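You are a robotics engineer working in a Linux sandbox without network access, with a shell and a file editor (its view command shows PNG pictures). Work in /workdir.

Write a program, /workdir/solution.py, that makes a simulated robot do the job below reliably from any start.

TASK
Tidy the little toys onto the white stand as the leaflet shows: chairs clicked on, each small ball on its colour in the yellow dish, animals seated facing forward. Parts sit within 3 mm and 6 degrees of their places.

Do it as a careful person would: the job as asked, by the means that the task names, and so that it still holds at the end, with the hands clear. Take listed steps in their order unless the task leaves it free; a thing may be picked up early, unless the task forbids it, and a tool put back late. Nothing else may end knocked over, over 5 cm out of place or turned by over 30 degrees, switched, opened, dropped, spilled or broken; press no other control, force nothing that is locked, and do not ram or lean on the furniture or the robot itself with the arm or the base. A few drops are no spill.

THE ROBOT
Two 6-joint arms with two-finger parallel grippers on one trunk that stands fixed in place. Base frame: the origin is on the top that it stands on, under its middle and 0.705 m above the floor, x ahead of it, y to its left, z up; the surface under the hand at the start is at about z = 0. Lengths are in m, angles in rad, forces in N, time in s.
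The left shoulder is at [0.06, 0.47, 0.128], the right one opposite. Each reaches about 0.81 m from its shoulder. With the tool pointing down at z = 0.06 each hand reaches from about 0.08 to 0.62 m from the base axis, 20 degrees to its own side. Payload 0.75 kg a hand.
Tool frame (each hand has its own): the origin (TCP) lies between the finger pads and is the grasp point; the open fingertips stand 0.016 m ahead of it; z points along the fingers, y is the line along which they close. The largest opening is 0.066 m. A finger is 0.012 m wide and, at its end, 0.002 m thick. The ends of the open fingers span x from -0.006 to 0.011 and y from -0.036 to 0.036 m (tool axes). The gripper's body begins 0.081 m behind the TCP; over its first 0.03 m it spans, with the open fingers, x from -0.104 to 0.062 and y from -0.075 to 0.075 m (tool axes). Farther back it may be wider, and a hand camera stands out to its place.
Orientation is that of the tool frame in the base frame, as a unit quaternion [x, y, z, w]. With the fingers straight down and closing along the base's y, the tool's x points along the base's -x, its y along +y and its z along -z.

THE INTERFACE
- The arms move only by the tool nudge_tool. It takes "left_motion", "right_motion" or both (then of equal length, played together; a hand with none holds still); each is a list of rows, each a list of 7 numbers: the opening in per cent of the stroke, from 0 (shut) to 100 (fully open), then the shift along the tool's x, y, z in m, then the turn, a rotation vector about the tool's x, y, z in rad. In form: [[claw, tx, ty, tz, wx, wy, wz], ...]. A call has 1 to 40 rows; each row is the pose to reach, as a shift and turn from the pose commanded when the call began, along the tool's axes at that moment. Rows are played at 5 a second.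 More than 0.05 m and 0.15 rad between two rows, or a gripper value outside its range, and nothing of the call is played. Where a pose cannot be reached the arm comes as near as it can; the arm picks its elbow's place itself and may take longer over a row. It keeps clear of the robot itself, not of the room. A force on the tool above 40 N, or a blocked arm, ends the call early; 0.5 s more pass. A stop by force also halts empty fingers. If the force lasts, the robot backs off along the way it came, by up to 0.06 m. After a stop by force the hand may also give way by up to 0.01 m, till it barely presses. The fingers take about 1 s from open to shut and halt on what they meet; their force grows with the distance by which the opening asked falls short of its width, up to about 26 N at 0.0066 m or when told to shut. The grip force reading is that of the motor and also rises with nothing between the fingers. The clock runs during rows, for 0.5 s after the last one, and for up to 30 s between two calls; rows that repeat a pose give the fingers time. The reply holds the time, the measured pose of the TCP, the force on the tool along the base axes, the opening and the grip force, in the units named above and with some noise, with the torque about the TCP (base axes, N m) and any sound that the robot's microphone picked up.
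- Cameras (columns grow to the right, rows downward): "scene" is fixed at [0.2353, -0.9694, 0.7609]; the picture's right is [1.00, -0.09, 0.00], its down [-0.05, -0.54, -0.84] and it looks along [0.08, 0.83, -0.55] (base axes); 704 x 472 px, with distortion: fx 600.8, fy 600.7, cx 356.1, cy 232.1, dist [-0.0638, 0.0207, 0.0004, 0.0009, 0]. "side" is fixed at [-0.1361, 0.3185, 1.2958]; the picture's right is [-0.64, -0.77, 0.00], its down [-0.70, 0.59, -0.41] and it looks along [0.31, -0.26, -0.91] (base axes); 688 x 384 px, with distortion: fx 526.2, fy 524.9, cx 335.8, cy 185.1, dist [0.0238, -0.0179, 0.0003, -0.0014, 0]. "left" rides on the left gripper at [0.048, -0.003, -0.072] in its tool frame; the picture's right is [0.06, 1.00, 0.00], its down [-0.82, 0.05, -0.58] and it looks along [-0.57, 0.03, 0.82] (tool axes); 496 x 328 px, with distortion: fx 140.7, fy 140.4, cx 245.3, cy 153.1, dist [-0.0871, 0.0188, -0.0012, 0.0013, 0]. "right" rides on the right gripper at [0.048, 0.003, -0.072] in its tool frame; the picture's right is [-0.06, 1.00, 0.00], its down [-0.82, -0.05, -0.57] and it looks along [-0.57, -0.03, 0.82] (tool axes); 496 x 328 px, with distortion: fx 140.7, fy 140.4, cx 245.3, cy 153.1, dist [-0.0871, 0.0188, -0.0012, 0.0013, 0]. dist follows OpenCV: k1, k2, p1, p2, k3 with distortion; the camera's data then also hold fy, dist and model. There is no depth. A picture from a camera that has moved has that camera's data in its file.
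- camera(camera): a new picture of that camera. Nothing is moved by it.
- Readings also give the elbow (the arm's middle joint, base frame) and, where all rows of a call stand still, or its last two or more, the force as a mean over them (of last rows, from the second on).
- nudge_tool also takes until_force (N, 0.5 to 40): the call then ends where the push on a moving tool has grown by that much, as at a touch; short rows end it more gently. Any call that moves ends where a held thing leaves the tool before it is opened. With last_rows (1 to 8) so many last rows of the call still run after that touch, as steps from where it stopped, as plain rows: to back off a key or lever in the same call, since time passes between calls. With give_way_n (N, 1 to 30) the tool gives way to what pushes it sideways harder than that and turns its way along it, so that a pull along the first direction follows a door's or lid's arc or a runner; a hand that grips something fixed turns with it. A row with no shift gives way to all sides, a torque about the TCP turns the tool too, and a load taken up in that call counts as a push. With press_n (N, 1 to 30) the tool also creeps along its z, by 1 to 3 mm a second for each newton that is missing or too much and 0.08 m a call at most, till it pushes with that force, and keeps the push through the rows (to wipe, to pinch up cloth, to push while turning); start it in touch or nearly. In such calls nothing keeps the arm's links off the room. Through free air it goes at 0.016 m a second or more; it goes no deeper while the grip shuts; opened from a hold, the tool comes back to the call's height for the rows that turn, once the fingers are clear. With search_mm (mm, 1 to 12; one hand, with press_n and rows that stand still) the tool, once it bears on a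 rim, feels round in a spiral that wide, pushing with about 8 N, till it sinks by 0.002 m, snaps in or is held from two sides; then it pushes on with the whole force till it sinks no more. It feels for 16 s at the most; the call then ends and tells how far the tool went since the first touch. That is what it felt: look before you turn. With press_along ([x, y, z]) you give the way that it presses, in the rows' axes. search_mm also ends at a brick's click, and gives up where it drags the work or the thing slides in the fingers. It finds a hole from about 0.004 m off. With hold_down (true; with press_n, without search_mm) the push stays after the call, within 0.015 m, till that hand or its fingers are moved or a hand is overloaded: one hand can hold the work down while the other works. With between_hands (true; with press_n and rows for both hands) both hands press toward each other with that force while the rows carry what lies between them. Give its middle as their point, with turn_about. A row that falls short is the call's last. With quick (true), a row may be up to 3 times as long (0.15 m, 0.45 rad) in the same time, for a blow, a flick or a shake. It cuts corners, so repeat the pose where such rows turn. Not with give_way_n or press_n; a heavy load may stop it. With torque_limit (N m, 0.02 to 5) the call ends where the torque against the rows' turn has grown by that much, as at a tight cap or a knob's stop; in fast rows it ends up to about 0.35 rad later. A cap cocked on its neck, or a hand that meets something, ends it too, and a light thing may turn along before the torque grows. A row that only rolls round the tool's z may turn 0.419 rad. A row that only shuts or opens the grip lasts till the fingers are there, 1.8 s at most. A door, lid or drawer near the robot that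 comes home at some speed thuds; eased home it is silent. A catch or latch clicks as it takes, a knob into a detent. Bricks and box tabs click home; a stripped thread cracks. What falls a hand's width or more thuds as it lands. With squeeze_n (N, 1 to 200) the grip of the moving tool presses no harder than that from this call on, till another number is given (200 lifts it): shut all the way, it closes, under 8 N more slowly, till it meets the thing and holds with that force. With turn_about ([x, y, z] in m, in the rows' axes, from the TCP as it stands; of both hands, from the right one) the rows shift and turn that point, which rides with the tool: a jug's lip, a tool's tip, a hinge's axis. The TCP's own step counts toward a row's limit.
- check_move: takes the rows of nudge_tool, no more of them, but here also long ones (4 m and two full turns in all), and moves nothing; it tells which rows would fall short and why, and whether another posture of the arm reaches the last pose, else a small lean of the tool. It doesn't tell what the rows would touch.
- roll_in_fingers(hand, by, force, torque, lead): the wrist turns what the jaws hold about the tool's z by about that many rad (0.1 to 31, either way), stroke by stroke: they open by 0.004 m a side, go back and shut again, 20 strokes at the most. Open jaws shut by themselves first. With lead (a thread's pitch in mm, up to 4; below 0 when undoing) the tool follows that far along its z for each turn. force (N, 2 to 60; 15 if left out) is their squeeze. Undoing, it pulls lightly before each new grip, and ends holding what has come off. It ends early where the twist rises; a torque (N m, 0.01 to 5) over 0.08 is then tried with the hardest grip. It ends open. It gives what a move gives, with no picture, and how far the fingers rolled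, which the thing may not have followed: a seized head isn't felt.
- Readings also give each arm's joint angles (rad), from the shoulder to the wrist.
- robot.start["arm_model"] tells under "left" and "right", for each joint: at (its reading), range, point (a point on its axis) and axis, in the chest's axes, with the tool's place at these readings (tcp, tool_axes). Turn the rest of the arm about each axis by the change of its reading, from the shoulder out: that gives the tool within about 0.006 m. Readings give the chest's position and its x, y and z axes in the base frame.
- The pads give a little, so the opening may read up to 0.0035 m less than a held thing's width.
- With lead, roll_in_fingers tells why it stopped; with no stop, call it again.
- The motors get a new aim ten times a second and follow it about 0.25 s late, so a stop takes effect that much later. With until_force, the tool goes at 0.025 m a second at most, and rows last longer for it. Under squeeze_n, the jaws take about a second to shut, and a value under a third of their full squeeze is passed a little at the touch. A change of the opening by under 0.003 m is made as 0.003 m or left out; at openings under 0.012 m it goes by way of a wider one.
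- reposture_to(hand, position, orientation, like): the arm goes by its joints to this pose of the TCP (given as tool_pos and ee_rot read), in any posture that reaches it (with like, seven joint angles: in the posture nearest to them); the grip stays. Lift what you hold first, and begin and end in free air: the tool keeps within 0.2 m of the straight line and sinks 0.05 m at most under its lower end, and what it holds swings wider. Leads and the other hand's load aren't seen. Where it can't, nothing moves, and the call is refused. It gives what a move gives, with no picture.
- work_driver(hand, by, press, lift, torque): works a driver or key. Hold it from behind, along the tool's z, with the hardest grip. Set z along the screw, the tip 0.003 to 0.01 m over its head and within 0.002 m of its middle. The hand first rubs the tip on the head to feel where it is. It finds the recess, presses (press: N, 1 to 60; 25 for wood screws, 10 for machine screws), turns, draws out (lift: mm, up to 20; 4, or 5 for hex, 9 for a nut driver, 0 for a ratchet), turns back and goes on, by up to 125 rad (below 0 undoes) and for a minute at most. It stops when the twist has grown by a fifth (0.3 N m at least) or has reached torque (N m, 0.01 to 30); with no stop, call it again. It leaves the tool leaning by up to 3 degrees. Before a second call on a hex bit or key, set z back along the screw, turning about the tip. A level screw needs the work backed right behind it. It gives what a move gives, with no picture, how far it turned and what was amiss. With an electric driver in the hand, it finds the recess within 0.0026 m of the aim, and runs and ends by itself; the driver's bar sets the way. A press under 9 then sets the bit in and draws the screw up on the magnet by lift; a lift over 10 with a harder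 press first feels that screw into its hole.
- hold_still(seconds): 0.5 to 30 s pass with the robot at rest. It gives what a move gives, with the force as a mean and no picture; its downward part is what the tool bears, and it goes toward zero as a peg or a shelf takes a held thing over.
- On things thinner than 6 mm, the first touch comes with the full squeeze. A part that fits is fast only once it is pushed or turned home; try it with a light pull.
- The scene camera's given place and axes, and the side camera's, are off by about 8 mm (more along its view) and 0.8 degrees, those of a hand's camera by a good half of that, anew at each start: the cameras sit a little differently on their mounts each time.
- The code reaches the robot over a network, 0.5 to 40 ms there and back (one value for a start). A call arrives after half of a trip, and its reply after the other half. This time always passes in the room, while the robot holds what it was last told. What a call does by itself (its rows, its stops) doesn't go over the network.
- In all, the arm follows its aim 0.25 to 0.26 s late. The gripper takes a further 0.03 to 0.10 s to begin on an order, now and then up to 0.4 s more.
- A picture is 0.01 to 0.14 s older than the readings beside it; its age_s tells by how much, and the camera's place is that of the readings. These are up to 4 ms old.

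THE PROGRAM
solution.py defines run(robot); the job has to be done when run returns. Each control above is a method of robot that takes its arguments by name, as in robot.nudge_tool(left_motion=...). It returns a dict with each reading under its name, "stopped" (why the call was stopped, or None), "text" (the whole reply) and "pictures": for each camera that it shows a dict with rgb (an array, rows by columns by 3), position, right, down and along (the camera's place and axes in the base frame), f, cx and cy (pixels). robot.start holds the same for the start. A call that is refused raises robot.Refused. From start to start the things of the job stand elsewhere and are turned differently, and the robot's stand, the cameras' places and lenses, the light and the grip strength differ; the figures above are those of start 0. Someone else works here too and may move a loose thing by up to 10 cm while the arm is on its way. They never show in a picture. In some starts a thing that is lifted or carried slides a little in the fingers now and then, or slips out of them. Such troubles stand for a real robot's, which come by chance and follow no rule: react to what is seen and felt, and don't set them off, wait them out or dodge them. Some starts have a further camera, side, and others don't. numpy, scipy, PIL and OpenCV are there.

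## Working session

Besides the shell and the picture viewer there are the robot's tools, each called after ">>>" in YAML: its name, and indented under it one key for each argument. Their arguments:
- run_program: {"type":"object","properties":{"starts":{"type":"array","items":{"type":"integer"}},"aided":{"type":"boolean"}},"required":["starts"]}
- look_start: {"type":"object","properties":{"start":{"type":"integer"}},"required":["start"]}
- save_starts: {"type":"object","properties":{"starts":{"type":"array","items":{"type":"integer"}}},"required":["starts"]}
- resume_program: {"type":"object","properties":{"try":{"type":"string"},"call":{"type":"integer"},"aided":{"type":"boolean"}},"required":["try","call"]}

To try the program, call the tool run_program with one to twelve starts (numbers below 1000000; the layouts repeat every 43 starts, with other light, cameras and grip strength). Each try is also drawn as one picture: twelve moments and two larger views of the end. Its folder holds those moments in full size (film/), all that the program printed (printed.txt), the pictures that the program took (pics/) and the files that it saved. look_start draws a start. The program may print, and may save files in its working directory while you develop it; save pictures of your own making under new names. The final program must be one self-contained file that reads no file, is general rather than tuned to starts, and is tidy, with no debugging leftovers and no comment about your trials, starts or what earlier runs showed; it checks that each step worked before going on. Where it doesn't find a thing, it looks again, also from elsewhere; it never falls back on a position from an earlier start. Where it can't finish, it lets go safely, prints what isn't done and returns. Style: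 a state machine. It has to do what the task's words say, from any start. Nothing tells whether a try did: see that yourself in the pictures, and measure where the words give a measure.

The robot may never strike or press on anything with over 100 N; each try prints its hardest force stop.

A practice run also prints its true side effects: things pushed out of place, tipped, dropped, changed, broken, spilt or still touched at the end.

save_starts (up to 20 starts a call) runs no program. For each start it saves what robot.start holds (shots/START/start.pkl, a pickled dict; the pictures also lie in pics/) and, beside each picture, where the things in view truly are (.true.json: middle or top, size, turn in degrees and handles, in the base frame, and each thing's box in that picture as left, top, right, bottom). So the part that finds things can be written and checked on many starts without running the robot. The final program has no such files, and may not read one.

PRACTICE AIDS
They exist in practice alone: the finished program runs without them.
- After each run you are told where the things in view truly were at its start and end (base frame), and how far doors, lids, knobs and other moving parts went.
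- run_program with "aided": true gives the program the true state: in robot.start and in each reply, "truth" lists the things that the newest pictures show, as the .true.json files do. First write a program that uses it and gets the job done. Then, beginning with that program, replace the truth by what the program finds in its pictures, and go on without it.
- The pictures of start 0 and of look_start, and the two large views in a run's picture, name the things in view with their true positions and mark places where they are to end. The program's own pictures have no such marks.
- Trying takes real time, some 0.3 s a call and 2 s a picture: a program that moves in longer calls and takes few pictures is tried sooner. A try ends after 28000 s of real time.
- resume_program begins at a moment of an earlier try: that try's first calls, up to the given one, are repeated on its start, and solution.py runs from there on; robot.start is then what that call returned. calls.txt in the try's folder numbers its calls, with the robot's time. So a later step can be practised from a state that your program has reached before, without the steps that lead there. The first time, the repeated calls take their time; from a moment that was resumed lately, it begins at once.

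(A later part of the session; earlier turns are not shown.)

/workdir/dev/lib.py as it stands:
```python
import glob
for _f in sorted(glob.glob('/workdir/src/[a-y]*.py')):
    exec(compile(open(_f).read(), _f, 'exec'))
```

```bash
cd /workdir && cat src/a_geometry.py src/e_arm.py src/f_hand.py src/g_terrain.py
```

```text
import contextlib
import copy

import cv2
import numpy as np
from scipy.optimize import least_squares
from scipy.spatial import ConvexHull
from scipy.spatial.transform import Rotation

MM = 1e-3
DEG = np.pi / 180
AHEAD, ASIDE, UP = np.eye(3)
norm = np.linalg.norm


# ---------------------------------------------------------------- geometry
# Poses are 4 x 4 matrices, and steps are a shift and a rotation vector. Both may come in stacks.

def turn(vector):
    """Rotation matrix of a rotation vector."""
    vector = np.array(vector, float)
    return Rotation.from_rotvec(vector.reshape(-1, 3)).as_matrix().reshape(vector.shape + (3,))


def turn_of(matrix):
    """Rotation vector of a rotation matrix or pose."""
    return Rotation.from_matrix(matrix[..., :3, :3].reshape(-1, 3, 3)).as_rotvec().reshape(matrix.shape[:-2] + (3,))


def about(axis, angles):
    """Rotation matrices about the x (0), y (1) or z (2) axis."""
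    angles = np.asarray(angles, float)
    result = np.zeros(angles.shape + (3, 3))
    first, second = (axis + 1) % 3, (axis + 2) % 3
    result[..., axis, axis] = 1
    result[..., first, first] = result[..., second, second] = np.cos(angles)
    result[..., second, first], result[..., first, second] = np.sin(angles), -np.sin(angles)
    return result


def pose(position=(0, 0, 0), rotation=None, yaw=0.0):
    rotation = about(2, yaw) if rotation is None else rotation
    result = np.zeros(np.broadcast_shapes(np.shape(position)[:-1], rotation.shape[:-2]) + (4, 4))
    result[..., :3, :3], result[..., :3, 3], result[..., 3, 3] = rotation, position, 1
    return result


def inverse(frame):
    back = np.swapaxes(frame[..., :3, :3], -1, -2)
    return pose(-(back @ frame[..., :3, 3:])[..., 0], back)


def apply(frame, points):
    shift = frame[..., :3, 3] if np.ndim(points) == 1 else frame[..., None, :3, 3]
    return np.asarray(points) @ np.swapaxes(frame[..., :3, :3], -1, -2) + shift


def moved(frame, step):
    """The frame shifted by step[:3] and turned about its own origin by step[3:]."""
    return pose(frame[..., :3, 3] + step[..., :3], turn(step[..., 3:]) @ frame[..., :3, :3])


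def shifted(frame, shift):
    return pose(frame[..., :3, 3] + shift, frame[..., :3, :3])


def offset(frame, reference):
    """The step that moves the reference onto the frame."""
    twist = turn_of(frame[..., :3, :3] @ np.swapaxes(reference[..., :3, :3], -1, -2))
    return np.concatenate([(frame - reference)[..., :3, 3], twist], -1)


def is_near(frame, reference, shift, angle):
    """Whether two poses agree within the shift (mm) and the angle (degrees)."""
    step = offset(frame, reference)
    return norm(step[:3]) < shift * MM and norm(step[3:]) < angle * DEG


def yaw_of(frame):
    return np.arctan2(frame[1, 0] - frame[0, 1], frame[0, 0] + frame[1, 1])


def tilt_of(frame):
    return np.arccos(np.clip(frame[..., 2, 2], -1, 1))


def wrap(angle):
    return (angle + np.pi) % (2 * np.pi) - np.pi


def unit(vectors):
    return vectors / (norm(vectors, axis=-1, keepdims=True) + 1e-12)


def deviations(shift, height, tilt, yaw):
    """A step's standard deviations, from mm and degrees."""
    return np.array([shift * MM, shift * MM, height * MM, tilt * DEG, tilt * DEG, yaw * DEG])


def spread(shift, height, tilt, yaw):
    """Information matrix of a pose from its standard deviations (mm and degrees)."""
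    return np.diag(deviations(shift, height, tilt, yaw) ** -2.0)


# ---------------------------------------------------------------- arms

class Chain:
    """Kinematics of an arm. Joints: heading, shoulder, elbow, forearm roll, wrist pitch, wrist roll."""

    def __init__(self, start, side):
        model = start["arm_model"][side]
        _, shoulder, _, elbow, _, wrist, _ = np.array(model["point"])
        self.shoulder = shoulder + start["chest position"]
        self.upper, self.fore, self.hand = norm(elbow - shoulder), norm(wrist - elbow), norm(model["tcp"] - wrist)
        ahead = np.cross(model["axis"][1], UP)
        self.crook = np.arctan2((elbow - shoulder) @ ahead, (elbow - shoulder)[2]) - model["at"][1]
        self.low, self.high = np.array(model["range"])[[0, 1, 3, 4, 5, 6]].T

    def forward(self, joints):
        heading, shoulder, elbow, forearm, pitch, roll = np.moveaxis(joints, -1, 0)
        upper = about(2, heading) @ about(1, shoulder + self.crook)
        fore = about(2, heading) @ about(1, shoulder + elbow)
        tool = fore @ about(2, forearm) @ about(1, pitch) @ about(2, roll)
        return pose(self.shoulder + self.upper * upper[..., 2] + self.fore * fore[..., 2] + self.hand * tool[..., 2], tool)

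    def backward(self, frames, least_bend=0.0):
        """The joints for tool poses; the elbow keeps its least bend for those out of reach."""
        wrist = frames[..., :3, 3] - self.hand * frames[..., :3, 2] - self.shoulder
        heading, far = np.arctan2(wrist[..., 1], wrist[..., 0]), norm(wrist, axis=-1)
        bend = np.arccos(np.clip((far ** 2 - self.upper ** 2 - self.fore ** 2) / (2 * self.upper * self.fore), -1, 1))
        bend = np.maximum(bend, least_bend)
        upper = np.arccos(wrist[..., 2] / far) - np.arctan2(self.fore * np.sin(bend),
                                                            self.upper + self.fore * np.cos(bend))
        rest = np.swapaxes(about(2, heading) @ about(1, upper + bend), -1, -2) @ frames[..., :3, :3]
        return np.stack([heading, upper - self.crook, bend + self.crook, np.arctan2(rest[..., 1, 2], rest[..., 0, 2]),
                         np.arccos(np.clip(rest[..., 2, 2], -1, 1)), np.arctan2(rest[..., 2, 1], -rest[..., 2, 0])], -1)

    def slopes(self, joints):
        """How each joint shifts and turns the tool."""
        frames = self.forward(joints + np.vstack([np.zeros(6), 1e-5 * np.eye(6)]))
        return offset(frames[1:], frames[0]).T / 1e-5

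    def within_reach(self, joints):
        return np.clip(joints, self.low + 0.02, self.high - 0.02)

    def room(self, joints):
        """The least angle by which the joints stay inside their working ranges, and the elbow over the table."""
        low = np.maximum(self.low, [-np.pi, -np.pi, self.crook + 0.3, -1.5, 0.3, -np.pi])
        high = np.minimum(self.high, [np.pi, np.pi, np.pi, 1.5, np.pi, np.pi])
        outward = np.sin(joints[..., 1] + self.crook) * np.sin(joints[..., 0]) * np.sign(self.shoulder[1])
        return np.minimum(np.minimum(joints - low, high - joints).min(-1), 2 * (0.33 - outward))


class Stopped(Exception):
    """A move ended early."""


class Arm:
    """An arm with its calibration, moved so that its joints' friction is made up for."""

    FRICTION = np.array([2.5, 20.0, 6.5, 2.0, 4.0, 3.5]) * 1e-3
    STROKE = 66 * MM

    def __init__(self, robot, side):
        self.robot, self.side, self.chain = robot, side, Chain(robot.start, side)
        self.bias = np.zeros(6)
        self.correct(np.zeros(18))
        self.opening, self.heard = self.STROKE, ""
        self.read(robot.start)
        self.command = self.reading

    def correct(self, errors):
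        """Takes on errors of the joints' readings, of the arm's foot and of the tool's place on the wrist."""
        self.offsets = errors[:6]
        self.base, self.trim = moved(np.eye(4), errors[6:].reshape(2, 6))

    def read(self, reply):
        self.reply, self.gap = reply, reply[self.side + "_finger_gap"]
        self.heard += str(reply.get("heard", ""))
        self.force = np.array(reply[self.side + "_ft_force"])
        self.reading = pose(reply[self.side + "_tool_pos"], Rotation.from_quat(reply[self.side + "_ee_rot"]).as_matrix())
        self.joints = self.chain.backward(self.reading)

    @property
    def tool(self):
        return self.tool_at(self.joints)

    def tool_at(self, joints):
        return self.base @ self.chain.forward(joints + self.offsets) @ self.trim

    def joints_for(self, frames, least_bend=0.0):
        return wrap(self.chain.backward(inverse(self.base) @ frames @ inverse(self.trim), least_bend) - self.offsets)

    def send(self, commands):
        """Plays joint commands as rows of tool poses, in as many rows and calls as their limits ask for."""
        frames = [self.command]
        for frame in self.chain.forward(np.array(commands)):
            last, step = frames[-1], offset(frame, frames[-1])
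            count = int(max(norm(step[:3]) / 0.048, norm(step[3:]) / 0.145)) + 1
            frames += [moved(last, step * (index + 1) / count) for index in range(count)]
        frames = np.array(frames[1:])
        claw = float(np.clip(100 * self.opening / self.STROKE, 0, 100))
        while len(frames):
            rows = []
            for step in inverse(self.command) @ frames[:40]:
                if norm(turn_of(step)) > 2.8 or abs(turn_of(step)[:2]).max() > 1.4:
                    break
                rows.append([claw, *map(float, step[:3, 3]), *map(float, turn_of(step))])
            self.read(self.robot.nudge_tool(**{self.side + "_motion": rows}))
            self.command, frames = frames[len(rows) - 1], frames[len(rows):]
            if self.reply["stopped"] or "out of reach" in self.reply["text"] or not is_near(self.reading, self.command, 70, 10):
                raise Stopped

    def follow(self, path, gain=0.8):
        """Moves through a list of joint angles, then takes the strain off the joints."""
        sense, turning, commands = np.zeros(6), self.joints, []
        path = self.chain.within_reach(path)
        for joints in path:
            sense = np.where(abs(joints - turning) > 0.7e-3, np.sign(joints - turning), sense)
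            turning = np.where((joints - turning) * sense > 0, joints, turning)
            commands.append(joints + self.bias + sense * self.FRICTION)
        self.send(commands + [commands[-1]] * 2 + [path[-1] + self.bias])
        self.bias = np.clip(self.bias + gain * abs(sense) * (path[-1] - self.joints), -0.03, 0.03)

    def paced(self, path, pace=0.03):
        """The path in even rows, easing in and out."""
        steps = offset(self.tool_at(path[1:]), self.tool_at(path[:-1]))
        rows = np.r_[0, np.cumsum(np.maximum(norm(steps[:, :3], axis=1) / pace, norm(steps[:, 3:], axis=1) / 0.105) + 1e-9)]
        count = int(1.3 * rows[-1]) + 1
        share = np.arange(1, count + 1) / count
        share -= 0.25 * np.sin(2 * np.pi * share) / (2 * np.pi)
        return np.array([np.interp(share * rows[-1], rows, joint) for joint in path.T]).T

    def go(self, target, pace=0.03):
        """Moves along the straight line to a tool pose nearby."""
        line = moved(self.tool, np.linspace(0, 1, 9)[:, None] * offset(target, self.tool))
        self.follow(self.paced(self.joints_for(line), pace))

    def settle(self, target, level=0.5 * MM, height=1.0 * MM, tries=8):
        """Brings the TCP onto the target; the last millimetres are left to the shoulder and the wrist."""
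        for _ in range(tries):
            miss = offset(target, self.tool)
            if norm(miss[:2]) < level and abs(miss[2]) < height and norm(miss[3:5]) < 1.5 * DEG > 2 * abs(miss[5]):
                return True
            if norm(miss[:3]) > 5 * MM or norm(miss[3:5]) > 1.3 * DEG:
                self.go(target, 0.01)
                continue
            weight = np.array([1, 1, 0.6, 0.02, 0.02, 0.05])
            slopes = self.chain.slopes(self.joints + self.offsets)[:, [1, 3, 4, 5]]
            step = np.zeros(6)
            step[[1, 3, 4, 5]] = np.linalg.lstsq(slopes * weight[:, None], miss * weight, rcond=None)[0]
            self.follow([self.joints + step * (abs(step) > [0, 1.5e-3, 0, 1e-3, 1e-3, 6e-3])], 0.4)
        return False

    def push(self, target):
        """Moves slowly to a pose that something may bar; the height still left."""
        self.follow(self.paced(self.joints_for(np.array([self.tool, target])), 0.003), 0)
        return (self.tool - target)[2, 3]

    def grip(self, opening, rows=7):
        """Stops pushing where the tool is, and moves the fingers."""
        self.opening = opening
        self.send([self.joints + self.bias] * rows)

    def restart(self):
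        """Makes the commanded pose known again after a stop."""
        reply = self.reply
        place = {"position": reply[self.side + "_tool_pos"], "orientation": reply[self.side + "_ee_rot"]}
        self.command, self.bias = self.reading, np.zeros(6)
        with contextlib.suppress(self.robot.Refused):
            self.read(self.robot.reposture_to(hand=self.side, like=reply[self.side + "_joint angles"], **place))


DOWN = np.diag([-1.0, 1.0, -1.0])


def hand_balls(opening):
    """Balls (centre and radius, in the tool's frame) that cover the hand."""
    tips = np.array([(8.6, 0, 16.5), (8.6, 2, 16.5), (-1.4, 0, 16.5), (-1.4, 2, 16.5)])
    roots = np.array([(26, 4, -44), (24, 27, -39), (-28, 7, -56), (-28, 25, -56)])
    finger = np.linspace(tips, roots, 7).reshape(-1, 3) + (0, opening / MM / 2, 0)
    body = [(0, y, -111, 30) for y in (-45, -15, 15, 45)] + [(48, 0, -86, 18), (45, 0, -112, 20), (-45, 0, -120, 25),
                                                           (-80, 0, -116, 28), (0, 0, -150, 42), (0, 0, -200, 45)]
    return np.vstack([np.c_[np.vstack([finger, finger * (1, -1, 1)]), np.zeros(2 * len(finger))], body]) * MM


class Hand(Arm):
    """An arm with the camera on its gripper."""

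    def __init__(self, robot, side):
        super().__init__(robot, side)
        self.load = self.held = None  # the part in the fingers, and its pose in the tool's frame
        view, fingers = View(robot.start["pictures"][side]), finger_shape(self.gap)
        view.frame = inverse(self.reading) @ view.frame
        fits = [Fit([view], fingers, pose(9 * MM * (np.array(shift) - 1)), spread(5, 5, 0.3, 0.3),
                    reaches=(14, 10, 6, 4, 2.5, 2), expected=np.eye(4)) for shift in np.ndindex(3, 3, 3)]
        self.mount = inverse(max(fits, key=lambda fit: fit.count).frame) @ view.frame

    def balls(self):
        if self.load is None:
            return hand_balls(self.opening)
        points = apply(self.held, self.load.points)
        return np.vstack([hand_balls(self.gap), np.c_[points, np.zeros(len(points))]])

    def view_of(self, reply):
        view = View(reply["pictures"][self.side])
        view.hand, view.joints = self, self.joints
        view.riders.append((finger_shape(self.gap), inverse(self.mount)))
        return self.placed(view)

    def placed(self, view):
        view.tool = self.tool_at(view.joints)
        view.frame = view.tool @ self.mount
        return view

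    def look(self):
        view = self.view_of(self.robot.camera(camera=self.side))
        if self.load is not None:
            self.load.frame = view.tool @ self.held
        return view

    def viewpoints(self, point, ranges, leans):
        """Tool poses, all around, from which the camera sees the point clear of the fingers."""
        bearing, lean, yaw, far = [values.ravel() for values in np.meshgrid(
            np.arange(12) * 30 * DEG, np.multiply(leans, DEG), np.arange(12) * 30 * DEG, ranges)]
        rotation = about(2, bearing) @ about(1, lean) @ about(2, yaw - bearing) @ DOWN
        return pose(point, rotation) @ pose(-self.mount[:3, 3] - far[:, None] * unit(UP - 0.12 * AHEAD))


class Calibration:
    """Estimates the errors of both arms, with the stand's place, from sightings of the stand."""

    DEVIATIONS = np.r_[np.array([0.5, 0.5, 0.5, 5, 5, 5]) * DEG, deviations(3, 3, 0.2, 0.6), deviations(1.2, 1.2, 0.3, 0.1)]

    def __init__(self, hands):
        self.hands, self.sightings = hands, {hand: [] for hand in hands}
        self.stand, self.misses = None, np.zeros(0)

    def add(self, view, fit):
        doubt = 0.3 * np.linalg.inv(fit.information + spread(30, 30, 10, 10)) + np.diag(deviations(0.15, 0.15, 0.07, 0.07) ** 2)
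        self.sightings[view.hand].append((view.joints, inverse(view.tool) @ fit.frame, np.linalg.inv(np.linalg.cholesky(doubt))))
        if self.stand is None:
            self.stand = pose(fit.frame[:3, 3] * (1, 1, 0), yaw=yaw_of(fit.frame))
            self.unknowns = np.r_[np.zeros(36), self.stand[:2, 3] / MM, yaw_of(fit.frame) / DEG]

    def is_sound(self):
        """Whether both hands have seen the stand often enough, and always at the same place."""
        return min(map(len, self.sightings.values())) >= 4 and np.percentile(norm(self.misses, axis=1), 85) < 15

    def _residuals(self, unknowns):
        self.stand, misses = pose((*unknowns[36:38] * MM, 0), yaw=unknowns[38] * DEG), []
        for hand, errors in zip(self.hands, unknowns[:36].reshape(2, 18)):
            hand.correct(errors * self.DEVIATIONS)
            if self.sightings[hand]:
                joints, seen, weights = map(np.array, zip(*self.sightings[hand]))
                misses.append((weights @ offset(hand.tool_at(joints) @ seen, self.stand)[..., None])[..., 0])
        self.misses = np.vstack(misses)
        return np.r_[self.misses.ravel(), unknowns[:36]]

    def solve(self):
        self.unknowns = least_squares(self._residuals, self.unknowns, loss="soft_l1", f_scale=2, max_nfev=40).x
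        self._residuals(self.unknowns)


# ---------------------------------------------------------------- keeping clear

OUT_OF_BOUNDS = (norm(FINE.xy, axis=-1) < 45 * MM) | (abs(FINE.xy[..., 1]) > 0.61)  # the trunk, and beside the table


def unexplored_ground():
    """Heights to reckon with before the table has been seen; more of them far from the robot."""
    return np.where(OUT_OF_BOUNDS, 0.4, 0.14 + np.maximum(FINE.xy[..., 0] - 0.45, 0))


def explored_ground(views, things):
    """Heights to reckon with, with mounds where the views show neither table nor things; and where it is smooth."""
    points, plain, strange, rough, seen = FINE.points(8 * MM), 0, 0.5, 5.0, 5.0
    for view in views:
        pixels, far = view.project(points), norm(points - view.frame[:3, 3], axis=1)
        table = (view.chance[..., COLOUR["wood"]] + view.chance[..., BLACK])[view.nearest(pixels)]
        depth, weight = view.depths(things)[view.nearest(pixels)], view.inside(pixels) / far ** 4
        plain = plain + weight * np.where(depth == FAR, table, 0.1 * (depth > 0.12))
        strange = strange + weight * (depth == FAR) * (1 - table)
        sharp, soft = [cv2.GaussianBlur(view.ycc[..., 0], (0, 0), blur)[view.nearest(pixels)] for blur in (0.8, 2.5)]
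        rough = rough + weight * (depth == FAR) * abs(sharp - soft) / (soft + 0.02)
        seen = seen + weight * (depth == FAR)
    taken = (strange > plain).reshape(FINE.shape).astype(np.uint8)
    taken = cv2.morphologyEx(cv2.morphologyEx(taken, cv2.MORPH_OPEN, FINE.disc(5 * MM)), cv2.MORPH_CLOSE, FINE.disc(12 * MM))
    inward = cv2.distanceTransform(taken, cv2.DIST_L2, 5) * FINE.pitch
    heights = np.where(inward > 0, np.minimum(15 * MM + 2.2 * inward, unexplored_ground() + 0.06), 5 * MM)
    smooth = cv2.blur((rough / seen).reshape(FINE.shape), (3, 3)) < 0.06
    return np.where(OUT_OF_BOUNDS, 0.4, heights), smooth & (inward == 0)


class Terrain:
    """Everything on the table as columns, with the distance to them from any point above."""

    LEVEL, TOP = 4 * MM, 0.26

    def __init__(self, heights, things=()):
        heights = heights.copy()
        for shape, frame in things:
            middle = apply(frame, shape.middle)
            near = norm(FINE.xy - middle[:2], axis=-1) < shape.radius
            eye = middle * (1, 1, 0) + FAR * UP
            rays = unit(np.c_[FINE.xy[near], np.full(near.sum(), middle[2])] - eye)
            depth, _ = shape.cast(apply(inverse(frame), eye), rays @ frame[:3, :3])
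            heights[near] = np.maximum(heights[near], FAR + depth * rays[:, 2])
        self.heights, layers = heights, [np.zeros(FINE.shape, np.float32)]
        for level in np.arange(self.LEVEL, self.TOP, self.LEVEL):
            aside = cv2.distanceTransform((heights < level).astype(np.uint8), cv2.DIST_L2, 5)
            layers.append(np.minimum(np.maximum(np.minimum(aside, 200) - 0.5, 0) * FINE.pitch, layers[-1] + self.LEVEL))
        self.layers = np.array(layers, np.float32)

    def distance(self, points):
        level = np.clip(points[..., 2] / self.LEVEL, 0, len(self.layers) - 1).astype(int)
        cells = FINE.cells(points)
        return np.minimum(self.layers[(level, *cells)] + np.maximum(points[..., 2] - self.TOP, 0) + self.LEVEL / 2,
                          points[..., 2] - self.heights[cells])

    def clearance(self, frames, balls):
        """The least distance of the balls that ride with each of the frames."""
        return (self.distance(apply(frames, balls[:, :3])) - balls[:, 3]).min(-1)


def route(hand, goal, terrain, balls, margin=20 * MM):
    """Joint angles up, across and down to the goal pose, at the least height that keeps the margin."""
    start, choices = hand.tool, []
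    for level in max(start[2, 3], goal[2, 3]) + np.arange(0, 0.24, 0.015):
        rise, fall = [hand.joints_for(shifted(end, np.linspace(0, max(level - end[2, 3], 0), 8)[:, None] * UP), 0.35)
                      for end in (start, goal)]
        across = np.linspace(*hand.chain.within_reach([rise[-1], fall[-1]]), 40)
        path = hand.chain.within_reach(np.vstack([hand.joints, rise[1:], across, fall[:0:-1], hand.joints_for(goal)]))
        clear = terrain.clearance(hand.tool_at(path), balls)
        wanted = np.minimum(np.repeat([clear[0], margin, clear[-1]], [8, 40, 8]), margin)
        choices.append((norm(np.maximum(wanted - clear, 0)) + 0.03 * level, path))
    return min(choices, key=lambda choice: choice[0])[1]
```

```bash
cd /workdir && cat src/d_vision.py src/c_models.py; cat dev/wrap.py
```

```text
# ---------------------------------------------------------------- pictures

FAR = 9.0


def chromaticity(rgb):
    total = rgb.sum(-1) + 3.0
    return (rgb[..., 0] - rgb[..., 1]) / total, ((rgb[..., 0] + rgb[..., 1]) / 2 - rgb[..., 2]) / total, total / 3


def colour_fit(name, a, b, blur=0.0):
    """Density of a colour at the chromaticity (a, b)."""
    a0, b0, a1, b1, width = COLOURS[name]
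    length = np.hypot(a1 - a0, b1 - b0)
    along = np.clip(((a - a0) * (a1 - a0) + (b - b0) * (b1 - b0)) / length ** 2, 0, 1)
    variance = width ** 2 + blur ** 2
    miss = ((a - a0 - along * (a1 - a0)) ** 2 + (b - b0 - along * (b1 - b0)) ** 2) / variance
    return (1 + miss / 8) ** -5 / (6.3 * variance + 2.5 * np.sqrt(variance) * length)


def white_balanced(rgb):
    """The picture with the gains that bring its whites and its wood to their known colours."""
    sample = cv2.resize(rgb, (62, 41), interpolation=cv2.INTER_AREA).reshape(-1, 3)
    sample = sample[sample.sum(1) > np.percentile(sample.sum(1), 45)]
    red, blue = [grid.ravel() for grid in np.meshgrid(np.linspace(-0.2, 0.14, 18), np.linspace(-0.16, 0.3, 24))]
    gains = np.exp(np.c_[red, 0 * red, blue]).astype(np.float32)
    a, b, _ = chromaticity(sample[None] * gains[:, None])
    score = np.log(colour_fit("white", a, b + 0.01) + colour_fit("wood", a, b) + 5).mean(1)
    return rgb * gains[np.argmax(score - 2 * red ** 2 - 2 * (blue - 0.05) ** 2)]


class View:
    """A picture with its lens, the camera's pose and the chance of each colour at each pixel."""

    def __init__(self, picture):
        rgb = white_balanced(picture["rgb"].astype(np.float32))
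        self.size = np.array(rgb.shape[1::-1])
        self.focal = np.array([picture["f"], picture.get("fy", picture["f"])])
        self.centre = np.array([picture["cx"], picture["cy"]])
        self.dist = np.array(picture.get("dist", np.zeros(5)), float)
        axes = Rotation.from_matrix(np.c_[picture["right"], picture["down"], picture["along"]]).as_matrix()
        self.frame = pose(picture["position"], axes)
        self.riders = []  # what rides with the camera: shapes and their poses in its frame
        a, b, level = chromaticity(cv2.GaussianBlur(rgb, (0, 0), 0.6))
        bright = np.percentile(level, 97)
        self.ycc = cv2.cvtColor(rgb / bright, cv2.COLOR_RGB2YCrCb) * np.float32([1, 2.2, 2.2])
        chance = np.stack([colour_fit(name, a, b, 0.7 / level) for name in COLOURS], -1)
        dark = 1 / (1 + np.exp(np.clip((level / bright - 0.27) / 0.04, -30, 30)))
        black = chance[..., :2].sum(-1) * dark
        chance[..., :2] *= 1 - dark[..., None]
        chance = np.dstack([chance, black, np.full_like(black, 0.3)])
        self.chance = (chance / chance.sum(-1, keepdims=True)).astype(np.float32)

    def reduced(self, scale):
        """The same view with fewer pixels, if the scale is under one."""
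        if scale > 0.95:
            return self
        view = copy.copy(self)
        view.ycc, view.chance = [cv2.resize(cv2.GaussianBlur(layers, (0, 0), 0.5 * np.sqrt(scale ** -2 - 1)), None,
                                            fx=scale, fy=scale) for layers in (self.ycc, self.chance)]
        view.size = np.array(view.ycc.shape[1::-1])
        view.focal, view.centre = self.focal * scale, (self.centre + 0.5) * scale - 0.5
        return view

    def _distort(self, xy):
        k1, k2, p1, p2, k3 = self.dist
        x, y = xy[..., 0], xy[..., 1]
        r2 = x * x + y * y
        gain = 1 + r2 * (k1 + r2 * (k2 + r2 * k3))
        return np.stack([x * gain + 2 * p1 * x * y + p2 * (r2 + 2 * x * x),
                         y * gain + p1 * (r2 + 2 * y * y) + 2 * p2 * x * y], -1)

    def project(self, points):
        local = (points - self.frame[:3, 3]) @ self.frame[:3, :3]
        limit = 1.3 * self.size.max() / self.focal[0] / 2
        xy = np.clip(local[..., :2] / np.maximum(local[..., 2:], 1e-4), -limit, limit)
        return self._distort(xy) * self.focal + self.centre

    def rays(self, pixels):
        seen = (np.asarray(pixels, float) - self.centre) / self.focal
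        xy = seen.copy()
        for _ in range(8):
            xy += 0.9 * (seen - self._distort(xy))
        return unit(np.c_[xy, np.ones(len(xy))]) @ self.frame[:3, :3].T

    def inside(self, pixels, margin=3):
        return ((pixels > margin) & (pixels < self.size - 1 - margin)).all(-1)

    def trace(self, pixels, things):
        """Depth, face, colour and number of the thing (shape and pose) that each pixel shows."""
        rays, count = self.rays(pixels), len(pixels)
        depth, face = np.full(count, np.inf), np.full(count, -1)
        colour, owner = np.full(count, ANY), np.full(count, -1)
        for index, (shape, frame) in enumerate([*things, *[(shape, self.frame @ at) for shape, at in self.riders]]):
            far, part = shape.cast(apply(inverse(frame), self.frame[:3, 3]), rays @ frame[:3, :3])
            hit = far < depth
            depth[hit], face[hit], owner[hit] = far[hit], part[hit], index
            colour[hit] = shape.colours[part[hit] // FACES]
        return depth, face, colour, owner

    def depths(self, things, veiled=BLACK):
        """A coarse picture of the distance to the things, a little widened; zero on the hand and the veiled colour."""
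        columns, rows = np.meshgrid(*[np.arange(1, size, 3) for size in self.size])
        depth, _, colour, _ = self.trace(np.c_[columns.ravel(), rows.ravel()], things)
        depth = np.where(np.isin(colour, (BLACK, veiled)), 0, np.minimum(depth, FAR)).reshape(rows.shape)
        depth[rows > 0.65 * self.size[1]] = 0
        return cv2.resize(cv2.erode(depth, np.ones((3, 3))), tuple(self.size), interpolation=cv2.INTER_NEAREST)

    def nearest(self, pixels):
        """Rows and columns of the nearest pixels."""
        return tuple(np.moveaxis(np.clip(np.rint(pixels), 0, self.size - 1).astype(int), -1, 0)[::-1])

    def chance_of(self, colours, pixels):
        """Chance of the given colours at the nearest pixels; zero for 'any'."""
        return self.chance[(*self.nearest(pixels), colours)] * (colours != ANY)

    def shows(self, point):
        """Whether the point is in the picture and not behind the hand."""
        pixel = self.project(point[None])
        return bool(self.inside(pixel, 6)[0] and pixel[0, 1] < 0.6 * self.size[1] and self.trace(pixel, [])[3][0] < 0)


class Outline:
    """The visible edges of a shape in a view, with the colours to be expected on both sides."""

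    def __init__(self, view, shape, frame, others=()):
        self.view = view
        eye = view.frame[:3, 3]
        bevelled, self.tangents, self.weight, self.points = shape.contour(apply(inverse(frame), eye))
        self.index = np.arange(len(self.points))
        pixels, normals = self.place(frame)
        steps = np.minimum(norm(np.diff(pixels, axis=0, prepend=pixels[:1]), axis=1), 1.5)
        keep = (np.diff(np.cumsum(steps) // 1.5, prepend=0) > 0) & view.inside(pixels)
        pixels, normals = pixels[keep], normals[keep]
        self._keep(keep)
        probes = pixels + np.array([-1.8, -0.5, 0.5, 1.8])[:, None, None] * normals
        depth, face, colour, owner = [column.reshape(4, -1) for column in
                                      view.trace(probes.reshape(-1, 2), [(shape, frame), *others])]
        distance = norm(apply(frame, self.points) - eye, axis=1)
        slack = 0.7 * MM + 1.2 * distance / view.focal[0]
        with np.errstate(invalid="ignore"):
            step = (face[1] != face[2]) | (owner[1] != owner[2]) | (abs(depth[1] - depth[2]) > 2 * slack)
        own = ((owner[1:3] == 0) & (abs(depth[1:3] - distance) < 6 * slack)).any(0)
        covered = ((owner > 0) & (depth < distance - 2 * slack)).any(0)
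        visible = step & own & ~covered & (depth[1:3].max(0) > distance - slack)
        self.colours = colour[1:3]
        self.weight = self.weight * np.where((colour[0] == colour[1]) & (colour[2] == colour[3]), 1, 0.4)
        self.colours = self.colours[:, visible]
        self._keep(visible)
        self.points = bevelled[self.index]

    def _keep(self, keep):
        self.points, self.tangents = self.points[keep], self.tangents[keep]
        self.weight, self.index = self.weight[keep], self.index[keep]

    def place(self, frame):
        pixels = self.view.project(apply(frame, self.points))
        along = unit(self.view.project(apply(frame, self.points + 1e-4 * self.tangents)) - pixels)
        return pixels, along[:, ::-1] * [1, -1]

    def measure(self, frame, reach):
        """Looks along each normal for the edge: its pixel, the normal and the trust in it."""
        view, (pixels, normals) = self.view, self.place(frame)
        steps = np.arange(-reach - 3, reach + 3.1, 0.5)
        track = pixels[:, None] + steps[:, None] * normals[:, None]
        aside = 0.8 * normals[:, None, ::-1] * [1, -1]
        profile = sum(cv2.remap(view.ycc, (track + k * aside).astype(np.float32), None, cv2.INTER_CUBIC,
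                                borderMode=cv2.BORDER_REPLICATE) for k in (-1, 0, 1)) / 3
        first, second = [view.chance_of(colour[:, None], track) for colour in self.colours]
        side = first - second
        side = side[:, :-2] + side[:, 1:-1] + side[:, 2:]
        drop = (side[:, 1:-9] - side[:, 9:-1]) / 3
        slope = profile[:, 2:] - profile[:, :-2]
        jump = unit(profile[:, 2:-2][:, 6:] - profile[:, 2:-2][:, :-6])[:, 1:-1]
        before, here, after = [(slope[:, k:k + jump.shape[1]] * jump).sum(-1) for k in (4, 5, 6)]
        steps = steps[6:-6]
        contrast = here / (profile[:, 6:-6, 0] + 0.15)
        known = (drop > 0.3) & (self.colours[0] != self.colours[1])[:, None]
        plain = (abs(steps) <= 1.5) & (reach <= 2.5) & (drop > -0.3) & (contrast > 0.035)
        score = np.sqrt(np.maximum(contrast, 0)) * np.exp(-(steps / reach) ** 2 / 1.5)
        score *= ((here >= before) & (here > after)) * np.where(known, 0.5 + drop, 0.2 * plain)
        rows, best = np.arange(len(pixels)), score.argmax(1)
        before, here, after = before[rows, best], here[rows, best], after[rows, best]
        shift = steps[best] + np.clip(0.25 * (before - after) / (before - 2 * here + after - 1e-9), -0.3, 0.3)
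        trust = (score[rows, best] > 0) * np.where(known[rows, best], 1, 0.35)
        return pixels + shift[:, None] * normals, normals, trust * np.minimum(1, contrast[rows, best] / 0.12)


class Fit:
    """A shape's pose fitted to its edges in one or more views, and how well it agrees with them."""

    def __init__(self, views, shape, start, prior, others=(), reaches=(6, 4, 2.5, 2, 2), expected=None):
        self.frame, self.information = start, np.zeros((6, 6))
        self.count = self.support = 0.0
        expected = start if expected is None else expected
        for reach in reaches:
            outlines = [Outline(view, shape, self.frame, others) for view in views]
            outlines = [outline for outline in outlines if len(outline.points) > 3]
            if not outlines:
                self.count = self.support = 0.0
                return
            marks = [outline.measure(self.frame, reach) for outline in outlines]
            weight = np.concatenate([outline.weight * mark[2] for outline, mark in zip(outlines, marks)])
            for scale in (reach / 2, reach / 3, reach / 4, reach / 4):
                rows = [self._rows(outline, *mark[:2]) for outline, mark in zip(outlines, marks)]
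                miss, slopes = [np.concatenate(column) for column in zip(*rows)]
                robust = weight / (1 + (miss / scale) ** 2 / 2) ** 2
                self.information = (slopes.T * robust) @ slopes / max(1.0, scale) ** 2
                pull = slopes.T @ (robust * miss) / max(1.0, scale) ** 2 - prior @ offset(self.frame, expected)
                self.frame = moved(self.frame, np.linalg.solve(self.information + prior, pull))
        clear = np.concatenate([outline.weight * (outline.colours[0] != outline.colours[1]) for outline in outlines])
        self.count = robust.sum()
        self.support = (clear * (weight > 0) / (1 + (miss / 0.7) ** 4)).sum() / (clear.sum() + 3)

    def _rows(self, outline, marks, normals):
        points = apply(self.frame, outline.points)
        pixels = outline.view.project(points)
        slope = np.stack([((outline.view.project(points + 1e-5 * axis) - pixels) * normals).sum(1) / 1e-5
                          for axis in np.eye(3)], 1)
        return ((marks - pixels) * normals).sum(1), np.c_[slope, np.cross(points - self.frame[:3, 3], slope)]


# ---------------------------------------------------------------- the toys and the hand
# Each toy's origin lies in the middle of its underside, and its y axis points to its back.

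STAND_TOP, SEAT_TOP, CUP_RING, BALL_RADIUS, BALL_SEAT = 27.4, 22.0, 37.0, 22.6, 28.4
CHAIR_PEGS = {"red": (-42.0, 66.0), "blue": (42.0, 66.0)}
DISH_PEG = (0.0, -38.0)
CUPS = {colour: (CUP_RING * np.sin(angle * DEG), CUP_RING * np.cos(angle * DEG))
        for colour, angle in (("blue", 120), ("pink", -120), ("green", 0))}
SQUARE = np.array([(-1, -1), (1, -1), (1, 1), (-1, 1)])


def block(corners, low, high):
    return [(*corner, z) for corner in corners for z in (low, high)]


def stand_shape():
    shape, corners = Shape(), SQUARE * (80, 105)
    shape.hull("white", block(corners, 0, 25.9))
    for a, b in zip(corners, np.roll(corners, 1, 0)):
        for z, weight in ((25.9, 1.0), (0.3, 0.3)):
            shape.line((*(a + 0.03 * (b - a)), z), (*(b + 0.03 * (a - b)), z), 110, weight)
    for colour, at, radius in (*[(colour, at, 21.7) for colour, at in CHAIR_PEGS.items()], ("yellow", DISH_PEG, 29.7)):
        shape.drum(colour, radius, STAND_TOP - 1, STAND_TOP, at, sides=False)
        shape.edge(arc(radius, STAND_TOP, at))
    for at in CHAIR_PEGS.values():
        corners = 6 * SQUARE + at
        shape.hull("wood", block(corners, STAND_TOP, 38.1))
        for a, b in zip(corners, np.roll(corners, 1, 0)):
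            shape.line((*a, STAND_TOP + 1), (*a, 37), 8, 0.5)
            for z, weight in ((38.1, 0.5), (STAND_TOP, 0.3)):
                shape.line((*(a + 0.15 * (b - a)), z), (*(b + 0.15 * (a - b)), z), 10, weight)
    shape.drum("wood", 10, STAND_TOP, 42.7, DISH_PEG, [(0, -1, 0, 6 - DISH_PEG[1])])
    shape.edge(arc(10, 42.7, DISH_PEG, 125, 40), 0.5)
    shape.line((-7, DISH_PEG[1] - 6, 42.7), (7, DISH_PEG[1] - 6, 42.7), 10, 0.5)
    return shape.done()


def chair_shape(colour):
    shape, outer, inner, top, half = Shape(), 27.8, 23.8, 45.9, 68.8
    shape.drum(colour, outer, 0, SEAT_TOP)
    cuts = np.linspace(-half, half, 11) * DEG
    for a, b in zip(cuts, cuts[1:]):
        planes = [(-np.sin((a + b) / 2), -np.cos((a + b) / 2), 0, 0.07 - inner),
                  (-np.cos(a - 0.002), np.sin(a - 0.002), 0, 0), (np.cos(b + 0.002), -np.sin(b + 0.002), 0, 0)]
        shape.drum(colour, outer, SEAT_TOP, top, planes=planes, sides=a == cuts[0], half=half)
    shape.rim(arc(outer, 0, count=170), 1.5, -1.5)
    shape.rim(arc(outer, SEAT_TOP, half=178 - half) * [1, -1, 1], 1.6, 1.6)
    shape.rim(arc(outer, top, half=half - 2, count=80), 0.55, 0.55)
    shape.rim(arc(inner, top, half=half - 2, count=70), -0.55, 0.55)
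    for end in arc(1, 0, half=half, count=2):
        for radius in (inner, outer):
            shape.line(end * radius + UP * (SEAT_TOP + 1), end * radius + UP * (top - 2))
        shape.line(end * (inner + 1) + UP * top, end * (outer - 1) + UP * top, 3)
    return shape.done()


def dish_shape():
    shape, floor, cup, hub = Shape(), 4.4, 8.8, 16.0
    shape.drum("yellow", 56, 0, floor, sides=False)
    scallops = 65.6 + 2.26 * abs(np.sin(np.linspace(0, 16 * np.pi, 321)))
    rim = arc(1, 0, count=321) * scallops[:, None] + UP * 23.2
    shape.edge(rim)
    for first in range(0, 320, 20):
        ends = unit(rim[[first, first + 20]] * [1, 1, 0])
        shape.hull("yellow", np.vstack([rim[first:first + 21:5], 56 * ends, 53 * ends + UP * floor]))
    for colour, at in CUPS.items():
        shape.drum(colour, 15.85, floor, cup, at, sides=False)
        for z in (floor, cup):
            shape.edge(arc(15.85, z, at, count=100))
    shape.drum("yellow", 13.2, floor, hub)
    shape.edge(arc(13.2, hub, count=70), 0.6)
    shape.drum("any", 10, hub - 1, hub + 0.05, planes=[(0, -1, 0, 6)], sides=False)
    shape.edge(arc(10, hub, half=122, count=50), 0.6)
    shape.line((-7, -6, hub), (7, -6, hub), 12, 0.6)
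    return shape.done()


def ball_shape(colour):
    """A ball's origin is its centre."""
    shape = Shape()
    shape.oval(colour, (0, 0, 0), [BALL_RADIUS] * 3)
    return shape.done()


def animal_shape(fur, features):
    """Ovals by colour, centre, radii and turn; those off the middle come in pairs."""
    shape = Shape()
    for colour, centre, radii, (pitch, roll, yaw) in [
            (fur, (0, 5, 18.1), (19.1, 16.5, 23.3), (0, 0, 0)),
            (fur, (0, 3.2, 53.3), (18.4, 16.3, 16), (0, 0, 0)),
            (fur, (16.3, -2.7, 26.1), (5.6, 7.6, 11.1), (-16.6, 3.8, 6.2)),
            (fur, (11.5, -10.5, 7), (7.6, 11.5, 6.9), (1.7, 1.5, 13.8)),
            ("black", (8.1, -12.3, 57.9), (1.6, 1.8, 1.6), (0, 0, 0)), *features]:
        for side in (1, -1) if centre[0] else (1,):
            shape.oval(colour, np.multiply(centre, (side, 1, 1)), radii, (pitch, side * roll, side * yaw))
    return shape.done()


BEAR = [("brown", (13.9, 3.5, 67.8), (6.1, 3.7, 6), (0, 0, 0)),
        ("any", (0, -12, 49.2), (7.9, 4.8, 5.6), (0, 0, 0)),
        ("black", (0, -16.6, 51.4), (2.1, 1.8, 1.3), (0, 0, 0)),
        ("any", (0, -8, 20.6), (10.5, 3.6, 14.8), (0, 0, 0))]
RABBIT = [("white", (8.6, 4.4, 79.7), (5.3, 3.5, 15.5), (0, 8.1, 0)),
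          ("white", (0, -12.9, 50.1), (7.6, 3.6, 3.1), (0, 0, 0)),
          ("pink", (0, -16.9, 51.3), (2.2, 1.8, 1.4), (0, 0, 0)),
          ("pink", (8.4, 2.1, 77.9), (3.3, 1.5, 11.1), (3.7, 7.4, 0))]


def finger_shape(gap):
    """Both fingers in the tool's frame."""
    shape = Shape()
    for side in (-1, 1):
        def place(points):
            return (np.array(points, float) + (0, gap / MM / 2, 0)) * (1, side, 1)

        tip = place([(8.6, 0, 16.5), (8.6, 1.5, 16.5), (-1.4, 0, 16.5), (-1.4, 1.5, 16.5)])
        root = place([(24, 4, -44), (19.6, 26.25, -39), (-27.6, 7.4, -56), (-27.6, 24, -56), (15, 9, -60), (15, 24, -60)])
        shape.hull("black", np.vstack([tip, root]))
        knuckle = [(22, 4, -40), (28, 5, -47), (28, 8, -55), (21, 9, -60), (20, 10, -80), (-24, 10, -80), (-24, 10, -58)]
        shape.hull("black", place(knuckle + [(x, 25, z) for x, _, z in knuckle]))
        for a, b in zip(tip[:3], root):
            shape.line(a + 0.03 * (b - a), a + 0.85 * (b - a), 70)
        shape.line(tip[0] + 0.15 * (tip[2] - tip[0]), tip[0] + 0.85 * (tip[2] - tip[0]), 8, 3)
    return shape.done()
"""Logs states and fits of the job; appended to the program in practice."""
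import pickle,time,json,traceback
np.set_printoptions(precision=1,suppress=True,linewidth=220)
_U=np.array([MM,MM,MM,DEG,DEG,DEG]);_OUT=open('notes.txt','w');_J={'ev':[]}
_N={'stand':'white toy stand','dish':'little yellow dish','red chair':'little red chair','blue chair':'little blue chair','pink ball':'small pink spiky ball','blue ball':'small blue spiky ball','green ball':'small green spiky ball','bear':'little brown bear','rabbit':'little white rabbit'}
def _note(*a):print(*a,file=_OUT,flush=True)
class _Rec:
    def __init__(s,robot):s.r=robot;s.start=robot.start;s.Refused=robot.Refused;s.log=[];s.truth={};s.clock=0;s.seen(robot.start)
    def seen(s,r):
        for x in r.get('truth',[]):
            o=s.truth.get(x['name']);j=_J.get('job')
            if o and j and (norm(np.subtract(o['centre'],x['centre']))>.0025) and not any(h.load is not None and _N[h.load.name]==x['name'] for h in j.hands) and not(j.part and _N[j.part.name]==x['name'] and _J['state'] in('release',)):_note('   MOVED',len(s.log),x['name'],o['centre'],x['centre'],x.get('yaw'),x.get('tilt'))
            s.truth[x['name']]=x
        s.clock=r.get('clock',s.clock)
    def __getattr__(s,n):
        def f(**k):
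            try:r=getattr(s.r,n)(**k)
            except s.Refused as e:_note('   REFUSED',n,e);raise
            s.log.append((n,k,r));s.seen(r)
            if 'out of reach' in r['text']:_note('   call',len(s.log),'REACH',[l for l in r['text'].split('\n') if 'out of reach' in l])
            if r.get('heard') or r.get('stopped'):_note('   call',len(s.log),'HEARD',r.get('heard'),'STOPPED',r.get('stopped'))
            return r
        return f
def _tp(t):
    M=pose(t['centre'],yaw=t['yaw']*DEG)
    if 'ball' not in t['name']:M[2,3]=t['foot_top_z'][0]
    return M
def _rel(j,p):
    T=j.robot.truth
    if _N[p.name] not in T or _N['stand'] not in T:return ''
    t=T[_N[p.name]];M=inverse(_tp(T[_N['stand']])@p.seat)@_tp(t)
    return 'TRUE %s'%(M[:3,3]*1e3)+('' if 'ball' in p.name else ' yaw %.0f tilt %s'%(yaw_of(M)/DEG,t['tilt']))
def _est(j,p,F):
    M=inverse(j.seat(p))@F;return 'EST %s'%(offset(M,np.eye(4))/_U)
def _state(n):
    f=getattr(Job,n)
    def g(s):
        _J['state']=n
        if n!='choose':_note('%s %s %s call %d t %.0f'%(n.upper(),s.part.name if s.part else '',s.hand.side if s.hand else '',len(s.robot.log),s.robot.clock))
        if n in('find','find_stand','retry','recover','let_go'):_J['ev'].append(n+':'+(s.part.name if s.part else ''))
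        r=f(s)
        if n=='plan' and s.grip is not None:_note('   grip lean %.0f head %.0f stopover %s'%(180-tilt_of(s.grip)/DEG,np.arctan2(-s.grip[0,1],s.grip[1,1])/DEG,None if s.stopover is None else s.stopover[:3,3]*1e3))
        if n=='carry' and s.stopover is not None:_note('   to stopover',s.stopover[:3,3]*1e3)
        if n=='grasp':_note('   gap %.1f'%(s.hand.gap*1e3))
        if n=='survey':_note('   missing',[p.name for p in s.parts if p.frame is None])
        if n=='find' and s.part.frame is not None:_note('   found at',s.part.frame[:3,3]*1e3,'tilt %.0f'%(tilt_of(s.part.frame)/DEG),{k:v for k,v in s.robot.truth.get(_N[s.part.name],{}).items() if k in('centre','yaw','tilt')})
        return r
    setattr(Job,n,g)
for _n in _STATES:_state(_n)
_bf=best_fit
def best_fit(thing,views,others,start,*a,**k):
    f=_bf(thing,views,others,start,*a,**k);j=_J['job'];st=_J['state']
    if st not in('survey','find') or (f.score>.36 and thing.name!='stand'):_note('   fit %s sc %.2f sup %.2f n %d'%(thing.name,f.score,f.support,f.count),offset(f.frame,start)/_U if st not in('survey','find','release','review') else (f.frame[:3,3]*1e3,round(tilt_of(f.frame)/DEG)) if st in('survey','find') else '',_est(j,thing,f.frame)+' '+_rel(j,thing) if st in('release','review','lower') and thing.name!='stand' else '')
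    return f
_ss=Job.sees_stand
def _s(s,v):
    o=s.stand.frame;r=_ss(s,v);d=offset(s.stand.frame,o)/_U
    if not r or abs(d[:3]).max()>1.2:_note('   stand',r,d)
    return r
Job.sees_stand=_s
_so=Calibration.is_sound
def _s2(s):
    _note('   sightings',[len(x) for x in s.sightings.values()],np.sort(norm(s.misses,axis=1)));return _so(s)
Calibration.is_sound=_s2
_pu=Arm.push
def _p(s,t):
    e=offset(s.tool,t)/_U;r=_pu(s,t);_note('   push from',e,'to',offset(s.tool,t)/_U,'f',s.force);return r
Arm.push=_p
_se=Arm.settle
def _p2(s,t,*a):
    n=len(s.robot.log);r=_se(s,t,*a);_note('   settle',r,len(s.robot.log)-n,offset(s.tool,t)/_U);return r
Arm.settle=_p2
_tr=Job.travel
def _t(s,goal):
    h=s.hand
    if h.load is not None and _J['state']=='carry' and _DROP.get(h.load.name):
        share=_DROP[h.load.name].pop(0)
        path=h.paced(route(h,goal,s.terrain(),h.balls()),0.015);n=max(int(share*len(path)),1)
        h.follow(path[:n]);h.opening=h.load.opening;h.send([path[min(n+k,len(path)-1)]+h.bias for k in(2,4,6)]);h.grip(0);_note('   DROPPED');raise Stopped('dropped')
    _tr(s,goal)
Job.travel=_t
def run(robot):
    robot=_Rec(robot);t=time.time();j=None
    try:
        _J['state']='';j=Job(robot);_J['job']=j;j.run()
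    except BaseException:_note(traceback.format_exc());raise
    finally:
        for p in j.parts if j else ():_note('FINAL',p.name,'tries',p.tries,p.seated,_rel(j,p))
        _note('EVENTS',_J['ev'])
        _note('END real %.0f s, cpu %.0f s, clock %.0f'%(time.time()-t,time.process_time(),robot.clock));pickle.dump(dict(log=robot.log,start=robot.start),open('log.pkl','wb'))
```

```bash
cd /workdir && cat dev/sub.py dev/e8.py dev/off.py dev/rep.py dev/sec.sh; ls; ls tries 2>/dev/null | tail -30
```

```text
def sub(f,a,b):
    f='/workdir/'+f if '/' in f else '/workdir/src/'+f
    s=open(f).read();assert s.count(a)==1,(f,a,s.count(a));open(f,'w').write(s.replace(a,b))
import sys;sys.path.insert(0,'/workdir/dev')
from off import *
for run in sys.argv[1:]:
    try:r,H,cal,stand,V,T=survey(run)
    except (AttributeError,FileNotFoundError):r,H,cal,stand,V,T=survey(run,70)
    C=cal.stand@inverse(data.tpose(T['white toy stand']));things=[(stand.shape,stand.frame)];out=[]
    for p in sorted(leaflet_parts(),key=lambda p:-p.width):
        tp=C@data.tpose(T[data.NAMES[p.name]]);fits=upright_fits(p,V,things,RESTING)
        good=[f for f in fits if is_near(f.frame,tp,12,12 if 'ball' not in p.name else 999)];bad=[f for f in fits if f not in good]
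        out.append('%s %s|%s'%(p.name,*['%.2f(%.2f)'%(likeliest(g).score,likeliest(g).support) if g else '--' for g in(good,bad)]))
        f=likeliest(fits,.35)
        if f:things.append((p.shape,f.frame))
    print(run,'  '.join(out),flush=True)
import sys,time,pickle;sys.path.insert(0,'/workdir/dev')
from lib import *
import data
from cls import *
np.set_printoptions(precision=1,suppress=True,linewidth=190)
U=np.array([MM,MM,MM,DEG,DEG,DEG])
class Rb:pass
def load(run):
    D=pickle.load(open('/workdir/runs/'+run+'/log.pkl','rb'));r=Rb();r.start=D['start'];r.log=D['log'];return r
def draw(view,items,sc=3,crop=True):
    im=cv2.resize(rgb(view.pic),None,fx=sc,fy=sc,interpolation=cv2.INTER_CUBIC);allp=[]
    for k,(sh,fr) in enumerate(items):
        o=Outline(view,sh,fr,items[:k]+items[k+1:])
        if len(o.points)<3:continue
        px,_=o.place(fr);m,_,t=o.measure(fr,2)
        if k==0:allp=px
        for a,b,w in zip(px,m,t):
            cv2.circle(im,tuple(np.rint(((a+.5)*sc-.5)*4).astype(int)),3,(0,255,0) if w>0 and norm(a-b)<.7 else (255,0,255),-1,cv2.LINE_AA,2)
    if crop and len(allp):
        c=(allp.min(0)+allp.max(0))/2*sc;h=int(np.ptp(allp,axis=0).max()*sc/2*1.25)+6
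        im=cv2.getRectSubPix(im,(2*h,2*h),(float(c[0]),float(c[1])))
    return im
def sheet(ims,path,cols,size=None):
    ims=[cv2.resize(i,size,interpolation=cv2.INTER_AREA if i.shape[0]>size[1] else cv2.INTER_CUBIC) if size else i for i in ims]
    while len(ims)%cols:ims.append(ims[0]*0)
    cv2.imwrite(path,np.vstack([np.hstack(ims[i:i+cols]) for i in range(0,len(ims),cols)]))
def views_of(r,H,n=999):
    """yields (call number, view) for each hand picture"""
    c=0
    for i,(name,k,rep) in enumerate(r.log):
        if name=='camera':
            c+=1
            if c>n:return
            v=H[k['camera']].view_of(rep);v.pic=rep['pictures'][k['camera']];v.truth={t['name']:t for t in rep.get('truth',[])};v.call=i+1
            yield v
        elif 'clock' in rep:
            for h in H.values():h.read(rep)
def n_survey(run):
    import re
    t=open('/workdir/runs/'+run+'/notes.txt').read();return int(re.search(r'\n(?:PLAN|FIND) .*? call (\d+)',t).group(1))
def survey(run,n=None,hook=None):
    r=load(run);H={s:Hand(r,s) for s in('left','right')};cal=Calibration(list(H.values()));stand=Stand();V=[];T={t['name']:t for t in r.start.get('truth',[])}
    last=n_survey(run) if n is None else n;r.views=views_of(r,H)
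    ncam=sum(e[0]=='camera' for e in r.log[:last])
    for _ in range(ncam):
        v=next(r.views);T.update(v.truth);V.append(v);f=None
        if hook:hook(v)
        if cal.stand is not None and not v.shows(cal.stand[:3,3]):continue
        if cal.stand is not None and cal.sightings[v.hand]:f=Fit([v],stand.shape,cal.stand,spread(20,15,6,10),(),(12,8,5,3,2))
        if f is None or f.support<.7:f=likeliest(upright_fits(stand,[v],[],spread(20,15,6,10),(12,8,5,3,2)))
        if f and f.support>.7 and f.count>120:cal.add(v,f);cal.solve()
    for v in V:v.hand.placed(v)
    stand.frame=cal.stand
    return r,H,cal,stand,V,T
import sys,glob,re
for d in sorted(glob.glob('/workdir/runs/%s_*'%sys.argv[1]),key=lambda d:int(d.split('start')[-1])):
    t=open(d+'/notes.txt').read();L=t.split('\n');out=[]
    for l in L:
        m=re.match(r'FINAL (.*) tries (\d+) (\w+) (?:TRUE \[(.*)\](?: yaw (\S+) tilt (\S+))?)?',l)
        if m:
            v=[float(x) for x in (m[4] or '99 99 99').split()];e=sum(x*x for x in v)**.5
            out.append('%s%s %.1f%s%s'%(''.join(w[0] for w in m[1].split()) if ' ' in m[1] else m[1][:4],'' if m[2]=='1' else 'x'+m[2],e,'/%s'%m[5] if m[5] and abs(float(m[5]))>1 else '',('' if m[3]=='True' else ' NOT')+(' tilt'+m[6] if m[6] and float(m[6])>1 else '')))
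    print(d.split('/')[-1],' | '.join(out),[l[7:] for l in L if l.startswith('EVENTS')][0],[l[4:] for l in L if l.startswith('END')][0],'stops',t.count('STOPPED stopped'),'reach',t.count('REACH'),'TRACEBACK'*('Traceback' in t))
awk -v a="$2" -v b="$3" '$0~a{f=1} $0~b{f=0} f' /workdir/runs/$1/notes.txt | grep -v "settle True" | grep -v "^   fit.*array" | cut -c1-175 | sed 's/  */ /g;s/\[ /[/g;s/ call [0-9]* t [0-9]*//'
a1.py
a2.py
a3.py
build.py
dev
leaf.py
m_animal.py
m_arm.py
m_chair.py
m_dish.py
m_fing.py
m_fing2.py
m_leaf.py
m_stand.py
mont.py
pics
runs
shots
solution.py
src
src_old
src_v14
start0
t.py
tab.py
up.py
v
```

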